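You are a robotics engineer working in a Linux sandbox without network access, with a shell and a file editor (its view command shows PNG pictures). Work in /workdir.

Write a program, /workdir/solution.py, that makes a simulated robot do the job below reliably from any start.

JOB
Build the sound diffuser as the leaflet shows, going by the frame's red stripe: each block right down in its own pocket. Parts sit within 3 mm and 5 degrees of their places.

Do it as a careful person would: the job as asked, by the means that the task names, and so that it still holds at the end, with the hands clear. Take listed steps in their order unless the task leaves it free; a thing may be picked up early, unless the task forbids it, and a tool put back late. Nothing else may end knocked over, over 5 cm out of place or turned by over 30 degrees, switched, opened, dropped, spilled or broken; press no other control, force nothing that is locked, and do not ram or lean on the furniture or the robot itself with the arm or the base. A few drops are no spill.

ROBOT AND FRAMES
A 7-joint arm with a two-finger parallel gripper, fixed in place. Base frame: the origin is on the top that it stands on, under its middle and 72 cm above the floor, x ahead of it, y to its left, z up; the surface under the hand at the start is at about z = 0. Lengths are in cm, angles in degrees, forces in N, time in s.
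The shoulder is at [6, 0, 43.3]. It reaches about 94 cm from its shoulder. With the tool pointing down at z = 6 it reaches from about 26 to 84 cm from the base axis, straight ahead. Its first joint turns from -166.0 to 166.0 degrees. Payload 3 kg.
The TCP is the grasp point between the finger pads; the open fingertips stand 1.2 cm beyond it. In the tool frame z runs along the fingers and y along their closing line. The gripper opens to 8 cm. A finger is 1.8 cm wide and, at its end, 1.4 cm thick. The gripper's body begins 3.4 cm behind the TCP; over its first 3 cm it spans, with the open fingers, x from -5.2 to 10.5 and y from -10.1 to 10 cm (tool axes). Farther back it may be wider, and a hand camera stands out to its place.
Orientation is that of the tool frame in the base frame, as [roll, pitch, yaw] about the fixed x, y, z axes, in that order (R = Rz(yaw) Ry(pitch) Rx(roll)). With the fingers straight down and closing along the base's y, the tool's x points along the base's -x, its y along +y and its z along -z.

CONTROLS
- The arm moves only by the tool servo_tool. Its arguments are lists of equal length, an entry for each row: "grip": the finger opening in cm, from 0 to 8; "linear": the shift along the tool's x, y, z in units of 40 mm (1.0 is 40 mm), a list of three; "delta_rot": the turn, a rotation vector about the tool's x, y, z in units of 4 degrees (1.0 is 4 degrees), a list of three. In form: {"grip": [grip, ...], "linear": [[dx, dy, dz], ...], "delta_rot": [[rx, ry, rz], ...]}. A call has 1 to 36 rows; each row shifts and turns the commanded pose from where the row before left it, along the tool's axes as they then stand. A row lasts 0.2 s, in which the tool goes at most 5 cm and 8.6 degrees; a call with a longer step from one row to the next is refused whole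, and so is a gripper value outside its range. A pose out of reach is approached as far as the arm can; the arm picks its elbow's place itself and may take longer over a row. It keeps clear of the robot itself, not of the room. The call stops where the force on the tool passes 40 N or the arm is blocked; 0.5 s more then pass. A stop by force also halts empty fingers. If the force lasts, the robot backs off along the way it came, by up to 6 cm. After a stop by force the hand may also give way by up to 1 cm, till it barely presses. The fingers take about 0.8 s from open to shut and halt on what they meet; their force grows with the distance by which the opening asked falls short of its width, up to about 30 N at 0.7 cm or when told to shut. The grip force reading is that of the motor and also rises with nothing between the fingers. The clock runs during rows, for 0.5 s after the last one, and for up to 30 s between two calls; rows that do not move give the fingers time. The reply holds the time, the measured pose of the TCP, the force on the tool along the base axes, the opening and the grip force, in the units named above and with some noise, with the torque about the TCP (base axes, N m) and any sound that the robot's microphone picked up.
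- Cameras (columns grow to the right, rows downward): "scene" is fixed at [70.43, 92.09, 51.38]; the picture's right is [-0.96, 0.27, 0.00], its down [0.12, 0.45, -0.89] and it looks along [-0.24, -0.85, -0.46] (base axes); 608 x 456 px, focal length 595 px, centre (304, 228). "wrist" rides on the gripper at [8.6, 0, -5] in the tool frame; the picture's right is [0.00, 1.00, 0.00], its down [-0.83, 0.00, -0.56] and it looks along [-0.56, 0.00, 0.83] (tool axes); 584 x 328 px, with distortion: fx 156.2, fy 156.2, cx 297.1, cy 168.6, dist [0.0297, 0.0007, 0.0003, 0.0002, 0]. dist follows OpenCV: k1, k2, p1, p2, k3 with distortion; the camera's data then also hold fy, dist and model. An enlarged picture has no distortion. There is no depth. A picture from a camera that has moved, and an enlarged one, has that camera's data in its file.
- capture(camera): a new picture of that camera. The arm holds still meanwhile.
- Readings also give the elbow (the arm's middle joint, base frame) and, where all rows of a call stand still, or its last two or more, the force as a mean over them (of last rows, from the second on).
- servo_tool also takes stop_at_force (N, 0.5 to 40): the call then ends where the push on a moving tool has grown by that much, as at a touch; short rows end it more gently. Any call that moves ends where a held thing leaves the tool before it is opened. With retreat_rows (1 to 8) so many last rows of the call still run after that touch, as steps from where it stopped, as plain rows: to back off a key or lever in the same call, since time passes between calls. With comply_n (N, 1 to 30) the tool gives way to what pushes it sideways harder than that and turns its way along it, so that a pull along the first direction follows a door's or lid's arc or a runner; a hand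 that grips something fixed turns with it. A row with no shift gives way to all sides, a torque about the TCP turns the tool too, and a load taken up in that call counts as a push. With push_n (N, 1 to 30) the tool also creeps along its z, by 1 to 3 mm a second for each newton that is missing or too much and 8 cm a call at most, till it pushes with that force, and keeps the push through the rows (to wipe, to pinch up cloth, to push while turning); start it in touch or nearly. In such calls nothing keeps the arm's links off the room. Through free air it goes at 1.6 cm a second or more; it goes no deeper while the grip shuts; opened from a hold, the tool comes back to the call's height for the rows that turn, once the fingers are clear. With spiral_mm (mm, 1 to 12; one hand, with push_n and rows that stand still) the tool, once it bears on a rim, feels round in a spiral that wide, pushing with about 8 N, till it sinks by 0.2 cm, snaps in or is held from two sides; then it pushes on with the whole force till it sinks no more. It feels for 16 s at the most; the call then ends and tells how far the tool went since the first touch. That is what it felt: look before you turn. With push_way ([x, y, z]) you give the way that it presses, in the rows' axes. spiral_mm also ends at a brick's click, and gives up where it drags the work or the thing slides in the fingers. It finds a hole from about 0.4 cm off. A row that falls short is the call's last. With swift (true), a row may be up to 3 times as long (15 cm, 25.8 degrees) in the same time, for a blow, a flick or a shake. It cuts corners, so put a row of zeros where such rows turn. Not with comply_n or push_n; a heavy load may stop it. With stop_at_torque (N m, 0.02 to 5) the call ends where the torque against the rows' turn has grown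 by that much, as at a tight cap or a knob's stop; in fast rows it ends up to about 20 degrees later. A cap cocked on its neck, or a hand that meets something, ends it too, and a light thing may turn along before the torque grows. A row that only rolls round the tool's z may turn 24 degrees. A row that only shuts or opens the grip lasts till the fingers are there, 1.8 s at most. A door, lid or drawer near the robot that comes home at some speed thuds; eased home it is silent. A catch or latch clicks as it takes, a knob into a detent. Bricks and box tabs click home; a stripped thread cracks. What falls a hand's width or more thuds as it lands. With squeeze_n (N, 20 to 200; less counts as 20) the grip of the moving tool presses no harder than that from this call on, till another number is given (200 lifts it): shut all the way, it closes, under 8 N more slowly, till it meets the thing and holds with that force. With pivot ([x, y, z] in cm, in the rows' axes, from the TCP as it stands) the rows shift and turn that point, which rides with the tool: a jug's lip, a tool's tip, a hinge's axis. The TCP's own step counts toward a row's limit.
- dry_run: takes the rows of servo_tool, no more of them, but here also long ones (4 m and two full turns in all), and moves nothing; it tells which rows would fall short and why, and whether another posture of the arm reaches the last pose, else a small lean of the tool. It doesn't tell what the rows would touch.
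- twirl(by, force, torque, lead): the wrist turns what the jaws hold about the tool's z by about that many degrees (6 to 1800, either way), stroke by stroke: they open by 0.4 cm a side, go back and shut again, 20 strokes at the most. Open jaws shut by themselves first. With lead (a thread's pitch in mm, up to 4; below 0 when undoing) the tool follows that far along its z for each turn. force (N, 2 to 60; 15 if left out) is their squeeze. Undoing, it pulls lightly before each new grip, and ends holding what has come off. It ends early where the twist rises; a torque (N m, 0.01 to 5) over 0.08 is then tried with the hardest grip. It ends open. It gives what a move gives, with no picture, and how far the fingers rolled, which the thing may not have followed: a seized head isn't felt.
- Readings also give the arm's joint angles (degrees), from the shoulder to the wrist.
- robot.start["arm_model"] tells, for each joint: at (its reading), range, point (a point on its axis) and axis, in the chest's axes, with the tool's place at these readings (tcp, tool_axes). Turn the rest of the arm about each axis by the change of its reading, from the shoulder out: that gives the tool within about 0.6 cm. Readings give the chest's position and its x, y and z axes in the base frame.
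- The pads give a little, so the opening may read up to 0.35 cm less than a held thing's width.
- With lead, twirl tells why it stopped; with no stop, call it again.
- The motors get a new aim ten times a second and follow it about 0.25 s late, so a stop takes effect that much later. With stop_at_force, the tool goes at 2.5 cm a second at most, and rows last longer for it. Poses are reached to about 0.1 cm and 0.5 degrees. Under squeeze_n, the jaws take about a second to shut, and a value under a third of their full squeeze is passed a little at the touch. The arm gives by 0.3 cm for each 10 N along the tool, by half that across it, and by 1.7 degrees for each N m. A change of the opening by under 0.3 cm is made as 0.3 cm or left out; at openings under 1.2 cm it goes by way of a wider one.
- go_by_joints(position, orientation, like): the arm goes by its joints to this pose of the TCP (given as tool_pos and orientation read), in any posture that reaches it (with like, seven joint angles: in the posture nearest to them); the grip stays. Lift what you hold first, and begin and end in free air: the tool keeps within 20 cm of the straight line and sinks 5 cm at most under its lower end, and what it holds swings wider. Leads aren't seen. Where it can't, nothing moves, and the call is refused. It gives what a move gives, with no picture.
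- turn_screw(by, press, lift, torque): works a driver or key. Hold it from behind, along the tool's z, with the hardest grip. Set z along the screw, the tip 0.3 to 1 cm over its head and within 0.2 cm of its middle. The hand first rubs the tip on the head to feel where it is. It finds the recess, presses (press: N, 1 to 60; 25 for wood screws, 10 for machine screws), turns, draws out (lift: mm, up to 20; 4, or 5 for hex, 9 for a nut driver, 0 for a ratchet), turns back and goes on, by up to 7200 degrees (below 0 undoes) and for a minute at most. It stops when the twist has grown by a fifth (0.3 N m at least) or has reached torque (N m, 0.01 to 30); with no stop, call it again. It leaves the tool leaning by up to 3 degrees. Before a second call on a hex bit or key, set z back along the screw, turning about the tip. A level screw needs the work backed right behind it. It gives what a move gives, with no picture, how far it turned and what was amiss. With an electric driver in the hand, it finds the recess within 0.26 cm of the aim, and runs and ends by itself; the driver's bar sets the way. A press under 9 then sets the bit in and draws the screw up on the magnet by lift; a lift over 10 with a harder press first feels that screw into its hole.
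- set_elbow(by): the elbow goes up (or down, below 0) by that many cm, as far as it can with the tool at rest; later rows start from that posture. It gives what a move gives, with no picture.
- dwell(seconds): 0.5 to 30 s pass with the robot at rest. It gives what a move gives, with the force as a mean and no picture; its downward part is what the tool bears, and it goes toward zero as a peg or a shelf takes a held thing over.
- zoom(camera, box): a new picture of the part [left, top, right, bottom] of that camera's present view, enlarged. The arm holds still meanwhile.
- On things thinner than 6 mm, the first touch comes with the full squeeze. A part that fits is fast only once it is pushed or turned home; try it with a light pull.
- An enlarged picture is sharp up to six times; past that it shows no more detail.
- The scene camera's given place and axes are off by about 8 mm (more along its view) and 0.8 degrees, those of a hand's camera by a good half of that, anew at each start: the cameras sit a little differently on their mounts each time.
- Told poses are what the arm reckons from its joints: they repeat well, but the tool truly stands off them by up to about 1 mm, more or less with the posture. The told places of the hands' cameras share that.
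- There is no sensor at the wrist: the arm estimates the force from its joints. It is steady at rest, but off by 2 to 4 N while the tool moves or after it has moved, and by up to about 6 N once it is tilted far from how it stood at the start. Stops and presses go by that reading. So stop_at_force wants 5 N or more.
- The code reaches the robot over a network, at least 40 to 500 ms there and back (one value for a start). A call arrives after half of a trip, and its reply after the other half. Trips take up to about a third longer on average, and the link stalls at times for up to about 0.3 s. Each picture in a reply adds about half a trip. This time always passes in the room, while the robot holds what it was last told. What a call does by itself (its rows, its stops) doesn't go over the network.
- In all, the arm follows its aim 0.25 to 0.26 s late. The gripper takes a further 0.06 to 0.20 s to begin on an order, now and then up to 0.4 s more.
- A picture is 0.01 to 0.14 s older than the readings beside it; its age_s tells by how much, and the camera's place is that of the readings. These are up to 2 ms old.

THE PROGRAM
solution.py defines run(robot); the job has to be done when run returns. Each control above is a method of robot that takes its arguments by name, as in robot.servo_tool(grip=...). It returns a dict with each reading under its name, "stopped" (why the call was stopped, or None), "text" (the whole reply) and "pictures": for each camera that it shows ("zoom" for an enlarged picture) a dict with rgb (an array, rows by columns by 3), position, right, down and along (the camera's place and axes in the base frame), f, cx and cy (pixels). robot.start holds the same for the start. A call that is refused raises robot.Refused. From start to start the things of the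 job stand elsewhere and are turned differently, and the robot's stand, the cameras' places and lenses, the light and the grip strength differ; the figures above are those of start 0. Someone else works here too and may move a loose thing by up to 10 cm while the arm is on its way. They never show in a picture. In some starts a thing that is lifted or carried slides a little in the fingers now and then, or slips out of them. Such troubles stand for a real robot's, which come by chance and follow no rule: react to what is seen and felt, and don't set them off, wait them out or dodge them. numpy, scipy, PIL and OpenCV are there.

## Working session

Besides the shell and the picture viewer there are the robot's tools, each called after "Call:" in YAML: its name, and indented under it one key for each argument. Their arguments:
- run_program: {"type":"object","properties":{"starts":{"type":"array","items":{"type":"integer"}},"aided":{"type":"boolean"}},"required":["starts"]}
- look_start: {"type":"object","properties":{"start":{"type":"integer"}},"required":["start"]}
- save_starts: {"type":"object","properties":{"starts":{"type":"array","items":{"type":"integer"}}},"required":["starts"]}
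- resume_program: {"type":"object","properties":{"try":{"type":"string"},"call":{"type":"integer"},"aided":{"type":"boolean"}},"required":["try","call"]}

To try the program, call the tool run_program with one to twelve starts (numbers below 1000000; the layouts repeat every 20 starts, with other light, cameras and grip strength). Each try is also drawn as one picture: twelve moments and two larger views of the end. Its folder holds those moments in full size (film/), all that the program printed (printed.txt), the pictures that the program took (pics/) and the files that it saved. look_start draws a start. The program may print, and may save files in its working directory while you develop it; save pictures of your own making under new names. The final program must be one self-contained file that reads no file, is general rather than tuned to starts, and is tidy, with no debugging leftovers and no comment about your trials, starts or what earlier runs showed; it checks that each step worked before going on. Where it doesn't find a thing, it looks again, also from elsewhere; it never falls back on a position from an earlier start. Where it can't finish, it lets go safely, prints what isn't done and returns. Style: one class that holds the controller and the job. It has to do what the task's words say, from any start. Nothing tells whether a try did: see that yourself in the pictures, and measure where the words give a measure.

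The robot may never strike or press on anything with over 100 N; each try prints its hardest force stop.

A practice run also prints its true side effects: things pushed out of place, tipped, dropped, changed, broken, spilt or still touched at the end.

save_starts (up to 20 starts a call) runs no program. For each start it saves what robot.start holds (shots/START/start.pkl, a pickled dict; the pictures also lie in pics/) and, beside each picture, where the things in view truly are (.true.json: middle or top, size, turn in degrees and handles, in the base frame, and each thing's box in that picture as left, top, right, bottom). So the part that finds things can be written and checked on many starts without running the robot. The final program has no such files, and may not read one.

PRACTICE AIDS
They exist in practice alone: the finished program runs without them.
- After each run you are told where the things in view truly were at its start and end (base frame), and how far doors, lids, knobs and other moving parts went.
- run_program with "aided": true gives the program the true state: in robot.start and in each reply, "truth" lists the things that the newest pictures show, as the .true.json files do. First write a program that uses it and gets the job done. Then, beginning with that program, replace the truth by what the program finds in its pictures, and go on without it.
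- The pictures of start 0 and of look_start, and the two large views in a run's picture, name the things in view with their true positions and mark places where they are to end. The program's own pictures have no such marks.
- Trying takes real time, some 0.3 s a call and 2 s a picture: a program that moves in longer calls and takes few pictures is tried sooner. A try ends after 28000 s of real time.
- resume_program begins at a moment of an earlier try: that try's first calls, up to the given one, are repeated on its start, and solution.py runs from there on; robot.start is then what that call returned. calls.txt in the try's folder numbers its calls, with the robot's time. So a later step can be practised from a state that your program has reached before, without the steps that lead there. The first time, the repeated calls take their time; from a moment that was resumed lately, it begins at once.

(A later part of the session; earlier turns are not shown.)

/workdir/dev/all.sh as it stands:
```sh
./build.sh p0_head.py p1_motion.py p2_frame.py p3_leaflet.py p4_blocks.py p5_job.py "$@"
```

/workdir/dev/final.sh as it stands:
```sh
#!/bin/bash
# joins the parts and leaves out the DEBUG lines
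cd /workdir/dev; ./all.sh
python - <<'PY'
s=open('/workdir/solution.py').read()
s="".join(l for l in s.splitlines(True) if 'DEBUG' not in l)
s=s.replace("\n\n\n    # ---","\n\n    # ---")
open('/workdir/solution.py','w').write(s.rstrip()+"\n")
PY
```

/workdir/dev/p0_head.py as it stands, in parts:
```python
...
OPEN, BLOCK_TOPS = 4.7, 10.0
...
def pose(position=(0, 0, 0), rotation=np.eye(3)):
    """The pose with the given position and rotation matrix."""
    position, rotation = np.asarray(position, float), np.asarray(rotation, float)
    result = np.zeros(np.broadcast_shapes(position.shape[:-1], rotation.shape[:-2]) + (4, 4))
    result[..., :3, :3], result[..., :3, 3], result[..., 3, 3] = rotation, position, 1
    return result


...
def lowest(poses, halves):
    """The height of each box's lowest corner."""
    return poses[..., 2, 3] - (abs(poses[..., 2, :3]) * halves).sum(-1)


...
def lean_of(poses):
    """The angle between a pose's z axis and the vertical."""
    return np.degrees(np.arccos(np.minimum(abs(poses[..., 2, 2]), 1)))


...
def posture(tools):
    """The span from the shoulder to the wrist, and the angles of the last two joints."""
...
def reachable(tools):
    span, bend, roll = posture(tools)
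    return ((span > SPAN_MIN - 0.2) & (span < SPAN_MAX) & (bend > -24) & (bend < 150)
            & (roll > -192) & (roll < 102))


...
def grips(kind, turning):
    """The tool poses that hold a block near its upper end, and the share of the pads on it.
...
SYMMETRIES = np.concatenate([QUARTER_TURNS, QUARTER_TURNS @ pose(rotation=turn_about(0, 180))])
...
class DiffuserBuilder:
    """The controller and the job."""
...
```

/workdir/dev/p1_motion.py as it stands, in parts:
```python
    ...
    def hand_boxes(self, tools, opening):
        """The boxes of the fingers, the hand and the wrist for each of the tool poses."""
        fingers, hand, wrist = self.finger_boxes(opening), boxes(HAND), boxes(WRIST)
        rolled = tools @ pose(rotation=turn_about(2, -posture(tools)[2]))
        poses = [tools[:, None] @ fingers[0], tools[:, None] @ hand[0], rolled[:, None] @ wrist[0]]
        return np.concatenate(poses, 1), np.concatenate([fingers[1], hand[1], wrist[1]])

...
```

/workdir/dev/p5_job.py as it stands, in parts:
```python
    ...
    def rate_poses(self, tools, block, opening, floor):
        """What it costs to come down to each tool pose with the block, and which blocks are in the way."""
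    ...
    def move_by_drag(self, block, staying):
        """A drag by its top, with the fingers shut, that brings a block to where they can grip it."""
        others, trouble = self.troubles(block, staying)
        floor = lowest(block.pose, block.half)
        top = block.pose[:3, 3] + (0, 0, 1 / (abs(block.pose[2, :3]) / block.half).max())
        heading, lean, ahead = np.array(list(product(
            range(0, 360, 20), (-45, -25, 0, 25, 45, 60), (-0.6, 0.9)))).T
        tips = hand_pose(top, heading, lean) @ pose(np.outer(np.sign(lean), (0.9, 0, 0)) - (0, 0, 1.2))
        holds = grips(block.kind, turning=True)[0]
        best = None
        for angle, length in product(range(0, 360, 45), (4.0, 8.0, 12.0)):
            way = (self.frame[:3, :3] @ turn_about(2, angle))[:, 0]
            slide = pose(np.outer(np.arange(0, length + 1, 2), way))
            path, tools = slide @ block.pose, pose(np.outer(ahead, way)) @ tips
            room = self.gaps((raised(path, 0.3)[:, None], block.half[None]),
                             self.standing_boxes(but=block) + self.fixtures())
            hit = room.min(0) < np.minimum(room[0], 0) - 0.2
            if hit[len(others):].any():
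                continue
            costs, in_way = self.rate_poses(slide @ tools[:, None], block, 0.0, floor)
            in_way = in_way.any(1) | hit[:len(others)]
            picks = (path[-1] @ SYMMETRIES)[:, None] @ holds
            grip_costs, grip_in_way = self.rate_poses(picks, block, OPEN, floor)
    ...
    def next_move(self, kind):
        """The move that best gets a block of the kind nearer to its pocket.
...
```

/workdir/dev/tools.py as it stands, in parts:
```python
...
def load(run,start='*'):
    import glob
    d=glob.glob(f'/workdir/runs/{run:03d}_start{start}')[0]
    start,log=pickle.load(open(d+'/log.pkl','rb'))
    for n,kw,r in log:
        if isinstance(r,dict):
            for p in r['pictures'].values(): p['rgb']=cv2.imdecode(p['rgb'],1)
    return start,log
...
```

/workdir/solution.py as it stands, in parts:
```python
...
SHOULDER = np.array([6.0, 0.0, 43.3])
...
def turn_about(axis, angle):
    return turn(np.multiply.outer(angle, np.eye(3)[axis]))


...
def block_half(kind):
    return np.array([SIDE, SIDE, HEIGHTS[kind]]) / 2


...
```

```bash
cd /workdir/dev; cat > t41.py <<'E'
from frompics import *
j=DiffuserBuilder(SimpleNamespace(start={})); j.__dict__.update(pickle.load(open('state156.pkl','rb')))
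b=j.blocks[-1]
holds,share=grips('brown',True)
picks=(b.pose@SYMMETRIES)[:,None]@holds
span=posture(picks)[0]; ok=(picks[...,2,2]<-.45)&reachable(picks)
for k in np.nonzero(ok.ravel())[0]:
    t=picks.reshape(-1,4,4)[k]; p,h=j.hand_boxes(t[None],OPEN)
    print(t[:3,3].round(2),lean_of(t).round(),np.round(posture(t),1),share[k%len(share)].round(2),t[2,0].round(2), lowest(p,h).round(1)[0], j.rate_poses(t[None],b,OPEN,lowest(b.pose,b.half))[0])
E
python t41.py; cat ik.py | head -60; grep -h "out of reach\|fell short\|falls short" ../runs/*/debug.txt | cut -c1-260 | head
```

```text
[76.16 46.98  2.81] 60.0 [ 71.2   1.4 -84.2] 0.5 -0.87 [ 1.4  2.3  1.4  2.3  2.6  2.8 -4.3 -0.2  7.4  1.6  5.1 14.9] [inf]
[76.16 46.98  3.51] 60.0 [ 70.9   0.2 -83.2] 0.5 -0.87 [ 2.1  3.   2.1  3.   3.3  3.5 -3.6  0.5  8.1  2.3  5.6 15.4] [inf]
[76.3  47.2   2.81] 60.0 [ 71.4   2.4 -84. ] 0.66 -0.87 [ 1.4  2.3  1.4  2.3  2.6  2.8 -4.3 -0.2  7.4  1.6  5.  14.8] [inf]
[76.3  47.2   3.51] 60.0 [ 71.1   1.  -83. ] 0.65 -0.87 [ 2.1  3.   2.1  3.   3.3  3.5 -3.6  0.5  8.1  2.3  5.6 15.3] [inf]
[76.3  47.2   3.96] 60.0 [ 70.9   0.3 -82.3] 0.55 -0.87 [ 2.6  3.5  2.6  3.5  3.8  4.  -3.1  1.   8.6  2.7  5.9 15.7] [inf]
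[76.45 47.45  3.51] 60.0 [ 71.3   2.2 -82.7] 0.82 -0.87 [ 2.1  3.   2.1  3.   3.3  3.5 -3.6  0.5  8.1  2.3  5.5 15.3] [inf]
[76.45 47.45  3.96] 60.0 [ 71.1   1.4 -82.1] 0.68 -0.87 [ 2.6  3.5  2.6  3.5  3.8  4.  -3.1  1.   8.6  2.7  5.8 15.6] [inf]
[76.16 46.98  2.81] 53.0 [ 71.2   3.6 -67.7] 0.5 -0.8 [ 1.4  2.5  1.4  2.5  3.1  3.6 -3.2  1.   7.7  3.1  4.6 13.2] [inf]
[76.16 46.98  3.51] 53.0 [ 70.9   2.6 -66.9] 0.5 -0.8 [ 2.1  3.2  2.1  3.2  3.8  4.3 -2.5  1.7  8.4  3.8  5.2 13.8] [inf]
[76.3  47.2   2.81] 53.0 [ 71.4   4.7 -67.5] 0.67 -0.8 [ 1.4  2.5  1.4  2.5  3.1  3.6 -3.2  1.   7.7  3.1  4.6 13.2] [inf]
[76.3  47.2   3.51] 53.0 [ 71.1   3.4 -66.7] 0.66 -0.8 [ 2.1  3.2  2.1  3.2  3.8  4.3 -2.5  1.7  8.4  3.8  5.2 13.7] [inf]
[76.3  47.2   3.96] 53.0 [ 70.9   2.8 -66.2] 0.55 -0.8 [ 2.5  3.6  2.5  3.6  4.2  4.8 -2.   2.1  8.8  4.3  5.6 14.1] [inf]
[76.45 47.45  3.51] 53.0 [ 71.3   4.7 -66.4] 0.82 -0.8 [ 2.1  3.2  2.1  3.2  3.8  4.3 -2.5  1.7  8.4  3.8  5.1 13.7] [inf]
[76.45 47.45  3.96] 53.0 [ 71.1   3.9 -65.9] 0.68 -0.8 [ 2.5  3.6  2.5  3.6  4.2  4.8 -2.   2.1  8.8  4.3  5.5 14. ] [inf]
[76.45 47.45  4.36] 53.0 [ 71.    3.3 -65.5] 0.49 -0.8 [ 2.9  4.   2.9  4.   4.6  5.2 -1.6  2.5  9.2  4.7  5.9 14.3] [inf]
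[76.16 46.98  2.81] 45.0 [ 71.2   9.3 -52.9] 0.5 -0.71 [ 1.3  2.6  1.3  2.6  3.7  4.5 -1.8  2.2  7.8  4.9  5.7 12.5] [inf]
[76.16 46.98  3.51] 45.0 [ 70.9   8.3 -52.4] 0.49 -0.71 [ 2.   3.3  2.   3.3  4.4  5.2 -1.1  2.9  8.5  5.6  6.3 13.1] [inf]
[76.3  47.2   2.81] 45.0 [ 71.4  10.5 -52.7] 0.67 -0.71 [ 1.3  2.6  1.3  2.6  3.7  4.5 -1.8  2.2  7.8  4.9  5.7 12.5] [inf]
[76.3  47.2   3.51] 45.0 [ 71.2   9.3 -52.2] 0.65 -0.71 [ 2.   3.3  2.   3.3  4.4  5.2 -1.1  2.9  8.5  5.6  6.3 13.1] [inf]
[76.3  47.2   3.96] 45.0 [ 71.    8.7 -51.9] 0.55 -0.71 [ 2.5  3.8  2.5  3.8  4.8  5.7 -0.6  3.4  9.   6.1  6.8 13.5] [inf]
[76.45 47.45  3.51] 45.0 [ 71.4  10.6 -52. ] 0.82 -0.71 [ 2.   3.3  2.   3.3  4.4  5.2 -1.1  2.9  8.5  5.6  6.3 13. ] [inf]
[76.45 47.45  3.96] 45.0 [ 71.2   9.9 -51.7] 0.69 -0.71 [ 2.5  3.8  2.5  3.8  4.8  5.7 -0.6  3.4  9.   6.1  6.7 13.4] [inf]
[76.45 47.45  4.36] 45.0 [ 71.1   9.4 -51.4] 0.51 -0.71 [ 2.9  4.2  2.9  4.2  5.2  6.1 -0.2  3.8  9.4  6.5  7.1 13.8] [inf]
[76.16 46.98  3.51] 37.0 [ 71.3  17.2 -42.3] 0.48 -0.6 [ 2.   3.5  2.   3.5  4.9  6.1  0.4  4.2  8.6  7.4  8.5 13.6] [inf]
[76.3  47.2   3.96] 37.0 [ 71.3  17.8 -42. ] 0.54 -0.6 [ 2.4  4.   2.4  4.   5.4  6.5  0.8  4.7  9.1  7.8  8.9 14. ] [inf]
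[76.45 47.45  4.36] 37.0 [ 71.4  18.7 -41.6] 0.5 -0.6 [ 2.8  4.4  2.8  4.4  5.8  6.9  1.2  5.1  9.5  8.2  9.3 14.4] [inf]
[76.16 46.98  2.81] 60.0 [71.2  1.4 95.8] 0.5 0.87 [ 1.4  2.3  1.4  2.3  2.6  2.8 10.9  8.5  0.4  4.2  5.1 14.9] [inf]
[76.16 46.98  3.51] 60.0 [70.9  0.2 96.8] 0.5 0.87 [ 2.1  3.   2.1  3.   3.3  3.5 11.6  9.2  1.1  4.9  5.6 15.4] [inf]
[76.3  47.2   2.81] 60.0 [71.4  2.4 96. ] 0.66 0.87 [ 1.4  2.3  1.4  2.3  2.6  2.8 10.9  8.5  0.4  4.2  5.  14.8] [inf]
[76.3  47.2   3.51] 60.0 [71.1  1.  97. ] 0.65 0.87 [ 2.1  3.   2.1  3.   3.3  3.5 11.6  9.2  1.1  4.9  5.6 15.3] [inf]
[76.3  47.2   3.96] 60.0 [70.9  0.3 97.7] 0.55 0.87 [ 2.6  3.5  2.6  3.5  3.8  4.  12.   9.7  1.6  5.3  5.9 15.7] [inf]
[76.45 47.45  3.51] 60.0 [71.3  2.2 97.3] 0.82 0.87 [ 2.1  3.   2.1  3.   3.3  3.5 11.6  9.2  1.1  4.9  5.5 15.3] [inf]
[76.45 47.45  3.96] 60.0 [71.1  1.4 97.9] 0.68 0.87 [ 2.6  3.5  2.6  3.5  3.8  4.  12.   9.7  1.6  5.3  5.8 15.6] [inf]
import numpy as np
from mini import Rdown
SH=np.array([6,0,43.3]); UP,FORE=32.66,39.28
def joints(p,R):
    x,y,z=(np.asarray(p)-SH)@R; e=np.hypot(x,y)-8.8; z-=20.7; L=np.hypot(e,z)
    j6=np.degrees(np.arctan2(e,z)-np.arccos(np.clip((FORE**2+L*L-UP**2)/(2*FORE*L),-1,1)))-12.13
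    return np.round([L,j6,np.degrees(np.arctan2(y,-x))],1)
if __name__=='__main__':
    for p,y,t in (([39.5,11.5,3.8],137,0),([52.76,23.74,16],135,-15),([56.29,24.45,20],100,15),([50.64,13.14,18],225,25)): print(joints(p,Rdown(y,t)))
    for P in ([26.3,-1.7,5.5],[26.3,-1.7,9],[29.8,1.8,5.5],[29.8,1.8,12],[31.1,3.1,3.8]):
        print(P,*[f'{y},{t}:{joints(P,Rdown(y,t))}' for y,t in ((135,0),(135,10),(135,20),(225,10),(225,20),(315,-15),(45,-15))])
    for t in (30,35,40,45,50): print(t,joints([84.1,36.9,7.4],Rdown(225,-t)),joints([84.1,36.9,7.4],Rdown(215,-t)))
```

```bash
cd /workdir/dev; mkdir -p bak34; cp p?_*.py bak34/; cat > t42.py <<'E'
from frompics import *
import solution, time
solution.DEBUG=False
j=DiffuserBuilder(SimpleNamespace(start={})); j.__dict__.update(pickle.load(open('state156.pkl','rb')))
b=j.blocks[-1]; m=j.next_move('brown'); t=time.time()
print('156:',m and (m.hold is None, m.start[:3,3].round(2), lean_of(m.start).round(), np.round(posture(m.start),1), m.target[:3,3].round(1), m.cost.round(1)))
for kind,bear in (('brown',34),('teal',25)):
  b.kind,b.half=kind,block_half(kind); j.plan[(0,2)]=kind
  for r in (82,84,86,88,90):
    row=''
    for a in range(0,180,20):
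        c=SHOULDER*(1,1,0)+turn_about(2,bear)@(r,0,0)+(0,0,2.9)
        b.pose=pose(c,turn_about(2,bear+a)@turn_about(1,90)); m=j.next_move(kind)
        row+='-' if m is None else 'd' if m.hold is None else 'g'
    print(kind,r,row,round(time.time()-t))
E
python t42.py
python - <<'E'
s=open('/workdir/dev/p5_job.py').read()
old="""        heading, lean, ahead = np.array(list(product(
            range(0, 360, 20), (-45, -25, 0, 25, 45, 60), (-0.6, 0.9)))).T
"""
new="""        heading, lean, ahead = np.array(list(product(
            range(0, 360, 20), (-45, -25, 0, 25, 45, 60), (-0.6, 0.9, 4.0)))).T
"""
assert old in s; s=s.replace(old,new)
old="""            path, tools = slide @ block.pose, pose(np.outer(ahead, way)) @ tips
"""
new="""            touches = np.clip(np.outer(ahead, way @ block.pose[:3, :3]), 0.7 - block.half, block.half - 0.7)
            path, tools = slide @ block.pose, pose(touches @ block.pose[:3, :3].T) @ tips
"""
assert old in s; s=s.replace(old,new)
open('/workdir/dev/p5_job.py','w').write(s)
E
./all.sh; python t42.py
```

```text
156: None
brown 82 ggggddggg 16
brown 84 gggddddgg 32
brown 86 gggddddgg 47
brown 88 gg------g 63
brown 90 --------- 80
teal 82 ggggddggg 97
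teal 84 gggddddgg 115
teal 86 gggdggggg 131
teal 88 g-------g 165
teal 90 --------- 198
156: (True, array([75.57, 48.05,  6.  ]), np.float64(45.0), array([  70.6,   16.7, -115.4]), array([72.8, 45. ,  2.8]), np.float64(42.4))
brown 82 ggggddggg 16
brown 84 gggddddgg 36
brown 86 gggddddgg 54
brown 88 ggddgdddg 71
brown 90 ddg-----d 101
teal 82 ggggddggg 121
teal 84 gggddddgg 140
teal 86 gggdgddgg 159
teal 88 gggg--ggg 189
teal 90 --------- 228
```

```bash
cd /workdir/dev; cat > t_156.py <<'E'


def _prepare(self):
    import pickle
    pictures = {c: self.robot.capture(camera=c)["pictures"][c] for c in ("scene", "wrist")}
    self.robot.start = dict(self.robot.start, pictures=pictures)
    self.__dict__.update(pickle.load(open("/workdir/dev/state156.pkl", "rb")))
    self.reading = self.robot.servo_tool(grip=[4.1], linear=[[0, 0, 0]], delta_rot=[[0, 0, 0]])
    self.opening = 4.1


DiffuserBuilder.prepare = _prepare
E
./all.sh t_156.py rec.py; tail -3 ../solution.py | cut -c1-100
```

```text
        sys.stdout = keep
        lines = open("debug.txt").read().splitlines()
        print(sum(" move " in l for l in lines), "moves,", sum("left the tool" in l for l in lines),
```

Call:
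resume_program:
  try: "034_start156"
  call: 427

```text
start 156: the program ran to its end; ended at 1144 s after 45 calls; force stops 0; side effects: none; picture: runs/035_start156/film.png
truly, at the start (base frame, cm): teal diffuser block middle [79.3, 22.5, 4.5], turned -140.0 degrees; cream diffuser block middle [44.3, -3.0, 2.5], turned -133.0 degrees; brown diffuser block middle [69.7, 32.1, 5.5], turned -137.0 degrees; orange diffuser block middle [79.3, 32.1, 3.5], turned -130.0 degrees; teal diffuser block middle [69.7, 41.7, 4.5], turned -134.0 degrees; orange diffuser block middle [34.6, -3.0, 3.5], turned -138.0 degrees; brown diffuser block middle [39.7, -14.7, 5.5], turned -126.0 degrees; teal diffuser block middle [44.3, 6.6, 4.5], turned -135.0 degrees; cream diffuser block middle [34.6, 6.6, 2.5], turned -139.0 degrees; brown diffuser block middle [74.5, 46.5, 5.5], turned -132.0 degrees; cream diffuser block middle [74.5, 36.9, 2.5], turned -136.0 degrees; teal diffuser block middle [49.1, 1.8, 4.5], turned -140.0 degrees; cream diffuser block middle [39.5, 11.5, 2.5], turned -133.0 degrees; orange diffuser block middle [29.8, 1.8, 3.5], turned -137.0 degrees; cream diffuser block middle [74.5, 27.3, 2.5], turned -130.0 degrees; orange diffuser block middle [64.9, 36.9, 3.5], turned -134.0 degrees
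truly, at the end (base frame, cm): teal diffuser block middle [55.6, 20.8, 5.4], turned -135.0 degrees; cream diffuser block middle [64.0, 18.0, 3.4], turned -136.0 degrees; brown diffuser block middle [61.2, 20.7, 6.4], turned -135.0 degrees; orange diffuser block middle [55.5, 26.4, 4.4], turned -135.0 degrees; teal diffuser block middle [66.8, 20.8, 5.4], turned -45.0 degrees; orange diffuser block middle [49.8, 20.8, 4.4], turned -135.0 degrees; brown diffuser block middle [61.2, 26.4, 6.4], turned -45.0 degrees; teal diffuser block middle [55.5, 9.4, 5.4], turned -135.0 degrees; cream diffuser block middle [52.7, 17.9, 3.4], turned -135.0 degrees; brown diffuser block middle [61.2, 15.1, 6.4], turned 45.0 degrees; cream diffuser block middle [52.6, 12.3, 3.4], turned 135.0 degrees; teal diffuser block middle [55.5, 15.1, 5.4], turned -135.0 degrees; cream diffuser block middle [58.4, 23.6, 3.4], turned -135.0 degrees; orange diffuser block middle [49.8, 15.1, 4.4], turned -135.0 degrees; cream diffuser block middle [58.3, 29.2, 3.4], turned -135.0 degrees; orange diffuser block middle [64.0, 23.6, 4.4], turned -135.0 degrees
3 moves, 0 slips, 1 inserts; The diffuser is built.
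```

```bash
cd /workdir; cat runs/035_start156/debug.txt | cut -c1-220
```

```text
1027.9 move by drag brown [78.5 50.6  2.8] [72.8 45.   2.8] 42.4
  guess brown 0.86 [73.14 45.21  2.91] 90.0 0.72 1.15
  found brown [73.14 45.21  2.91] 90.0
1060.8 move brown [73.1 45.2  2.9] to [46.3 32.8  4.3] lean [-30.  60.] cost 7.6
  refined [-0.06  0.    0.  ] 0.98 []
  down False [0.02 0.01 0.01] [0.2 0.1 0. ]
  in hand [-0.01  0.01 -0.06] [-0.1  0.1 -0.1] [0.96 0.96]
  park True [-0.02 -0.04 -0.  ] [-2.6, 0.5, 0.4]
  left [ 0.02 -0.06  0.03] 1.0
1098.2 move brown [46.3 32.7  4.3] to (0, 2) lean [ 0. -0.] cost 0.1
  refined [-0.05  0.01 -0.01] 0.95 []
  down False [-0.04  0.02 -0.02] [-0.   0.   0.1]
  in hand [0.03 0.02 0.06] [ 0.  -0.3  0. ] [0.94 0.94]
  frame [56.93 19.27] -134.89 0.87
  insert [ 0.01 -0.05  0.05] [-1.9, -1.4, -0.1] [0.14, -0.12, 0.2] True
  left [0.03 0.01 0.04] 0.96
    elbow [41.7, 21.9, -14.9, 120.6, 8.8, 38.5, 50.8] 1135.2
The diffuser is built.
```

View /workdir/runs/035_start156/film.png

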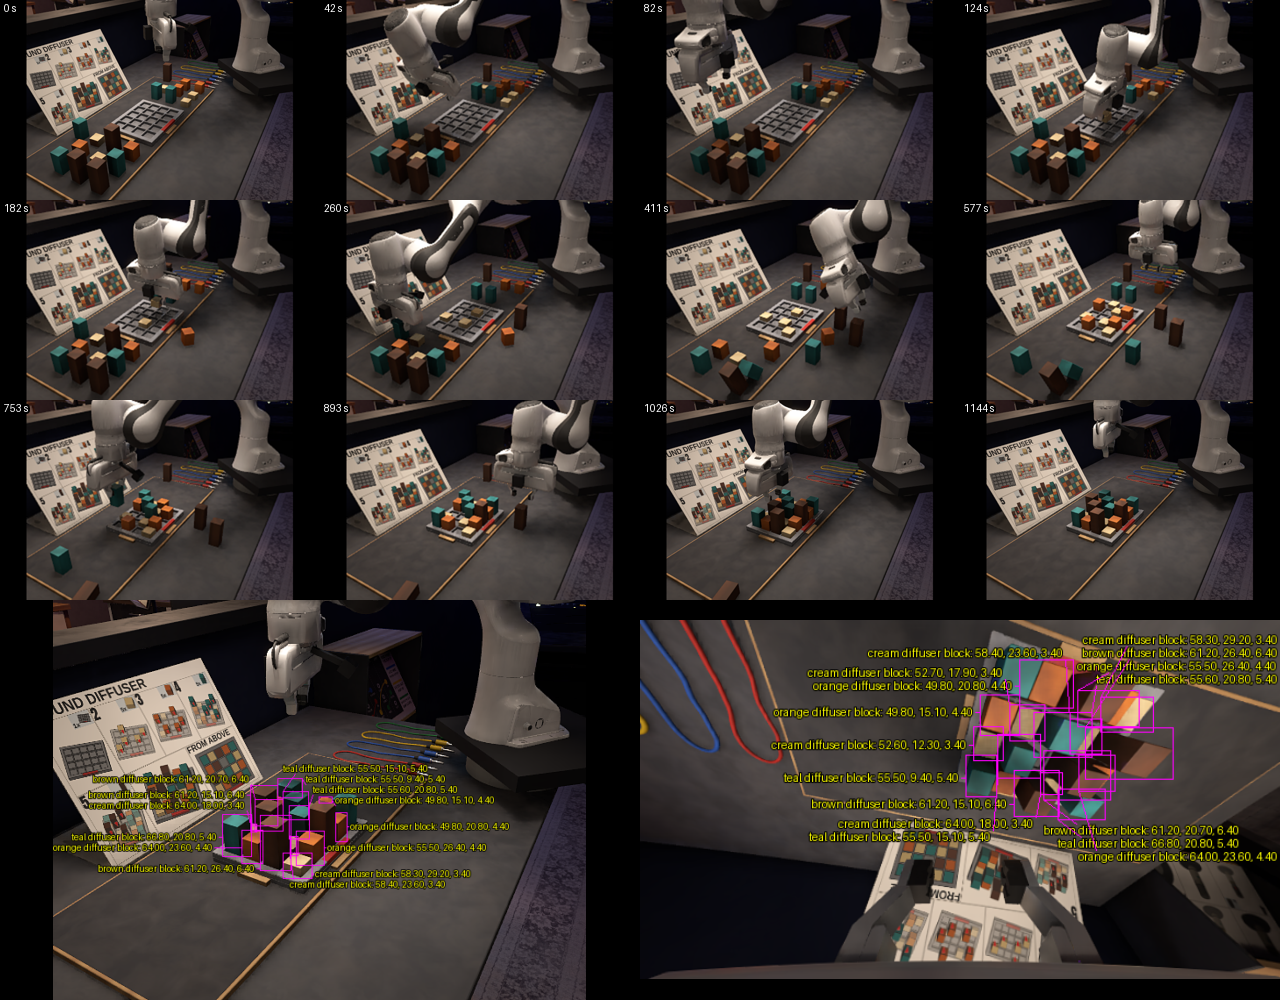

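```bash
cd /workdir/dev; python - <<'E'
s=open('p5_job.py').read()
old='''        """A drag by its top, with the fingers shut, that brings a block to where they can grip it."""
'''
new='''        """A drag by its top, with the fingers shut, that brings a block to where they can grip it.

        They press near its middle or, where that is out of reach, near its leading end.
        """
'''
assert old in s; open('p5_job.py','w').write(s.replace(old,new))
E
./final.sh; python lint.py; cp ../solution.py final_v4.py; md5sum ../solution.py; diff final_v3.py final_v4.py; grep -c -i -E "debug|pickle|truth" ../solution.py; tail -4 ../solution.py
```

```text
unused top run
no doc __init__
undefined? feel_to step
undefined? feel_to force
undefined? colours rgb
undefined? colours paper
undefined? colours to_picture
undefined? measure self
undefined? measure things
undefined? measure block
no doc measure
89095d71a1cacc70a5186899e5e3fd2c  ../solution.py
1248c1248,1251
<         """A drag by its top, with the fingers shut, that brings a block to where they can grip it."""
---
>         """A drag by its top, with the fingers shut, that brings a block to where they can grip it.
> 
>         They press near its middle or, where that is out of reach, near its leading end.
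>         """
1253c1256
<             range(0, 360, 20), (-45, -25, 0, 25, 45, 60), (-0.6, 0.9)))).T
---
>             range(0, 360, 20), (-45, -25, 0, 25, 45, 60), (-0.6, 0.9, 4.0)))).T
1260c1263,1264
<             path, tools = slide @ block.pose, pose(np.outer(ahead, way)) @ tips
---
>             touches = np.clip(np.outer(ahead, way @ block.pose[:3, :3]), 0.7 - block.half, block.half - 0.7)
>             path, tools = slide @ block.pose, pose(touches @ block.pose[:3, :3].T) @ tips
0


def run(robot):
    DiffuserBuilder(robot).run()
```

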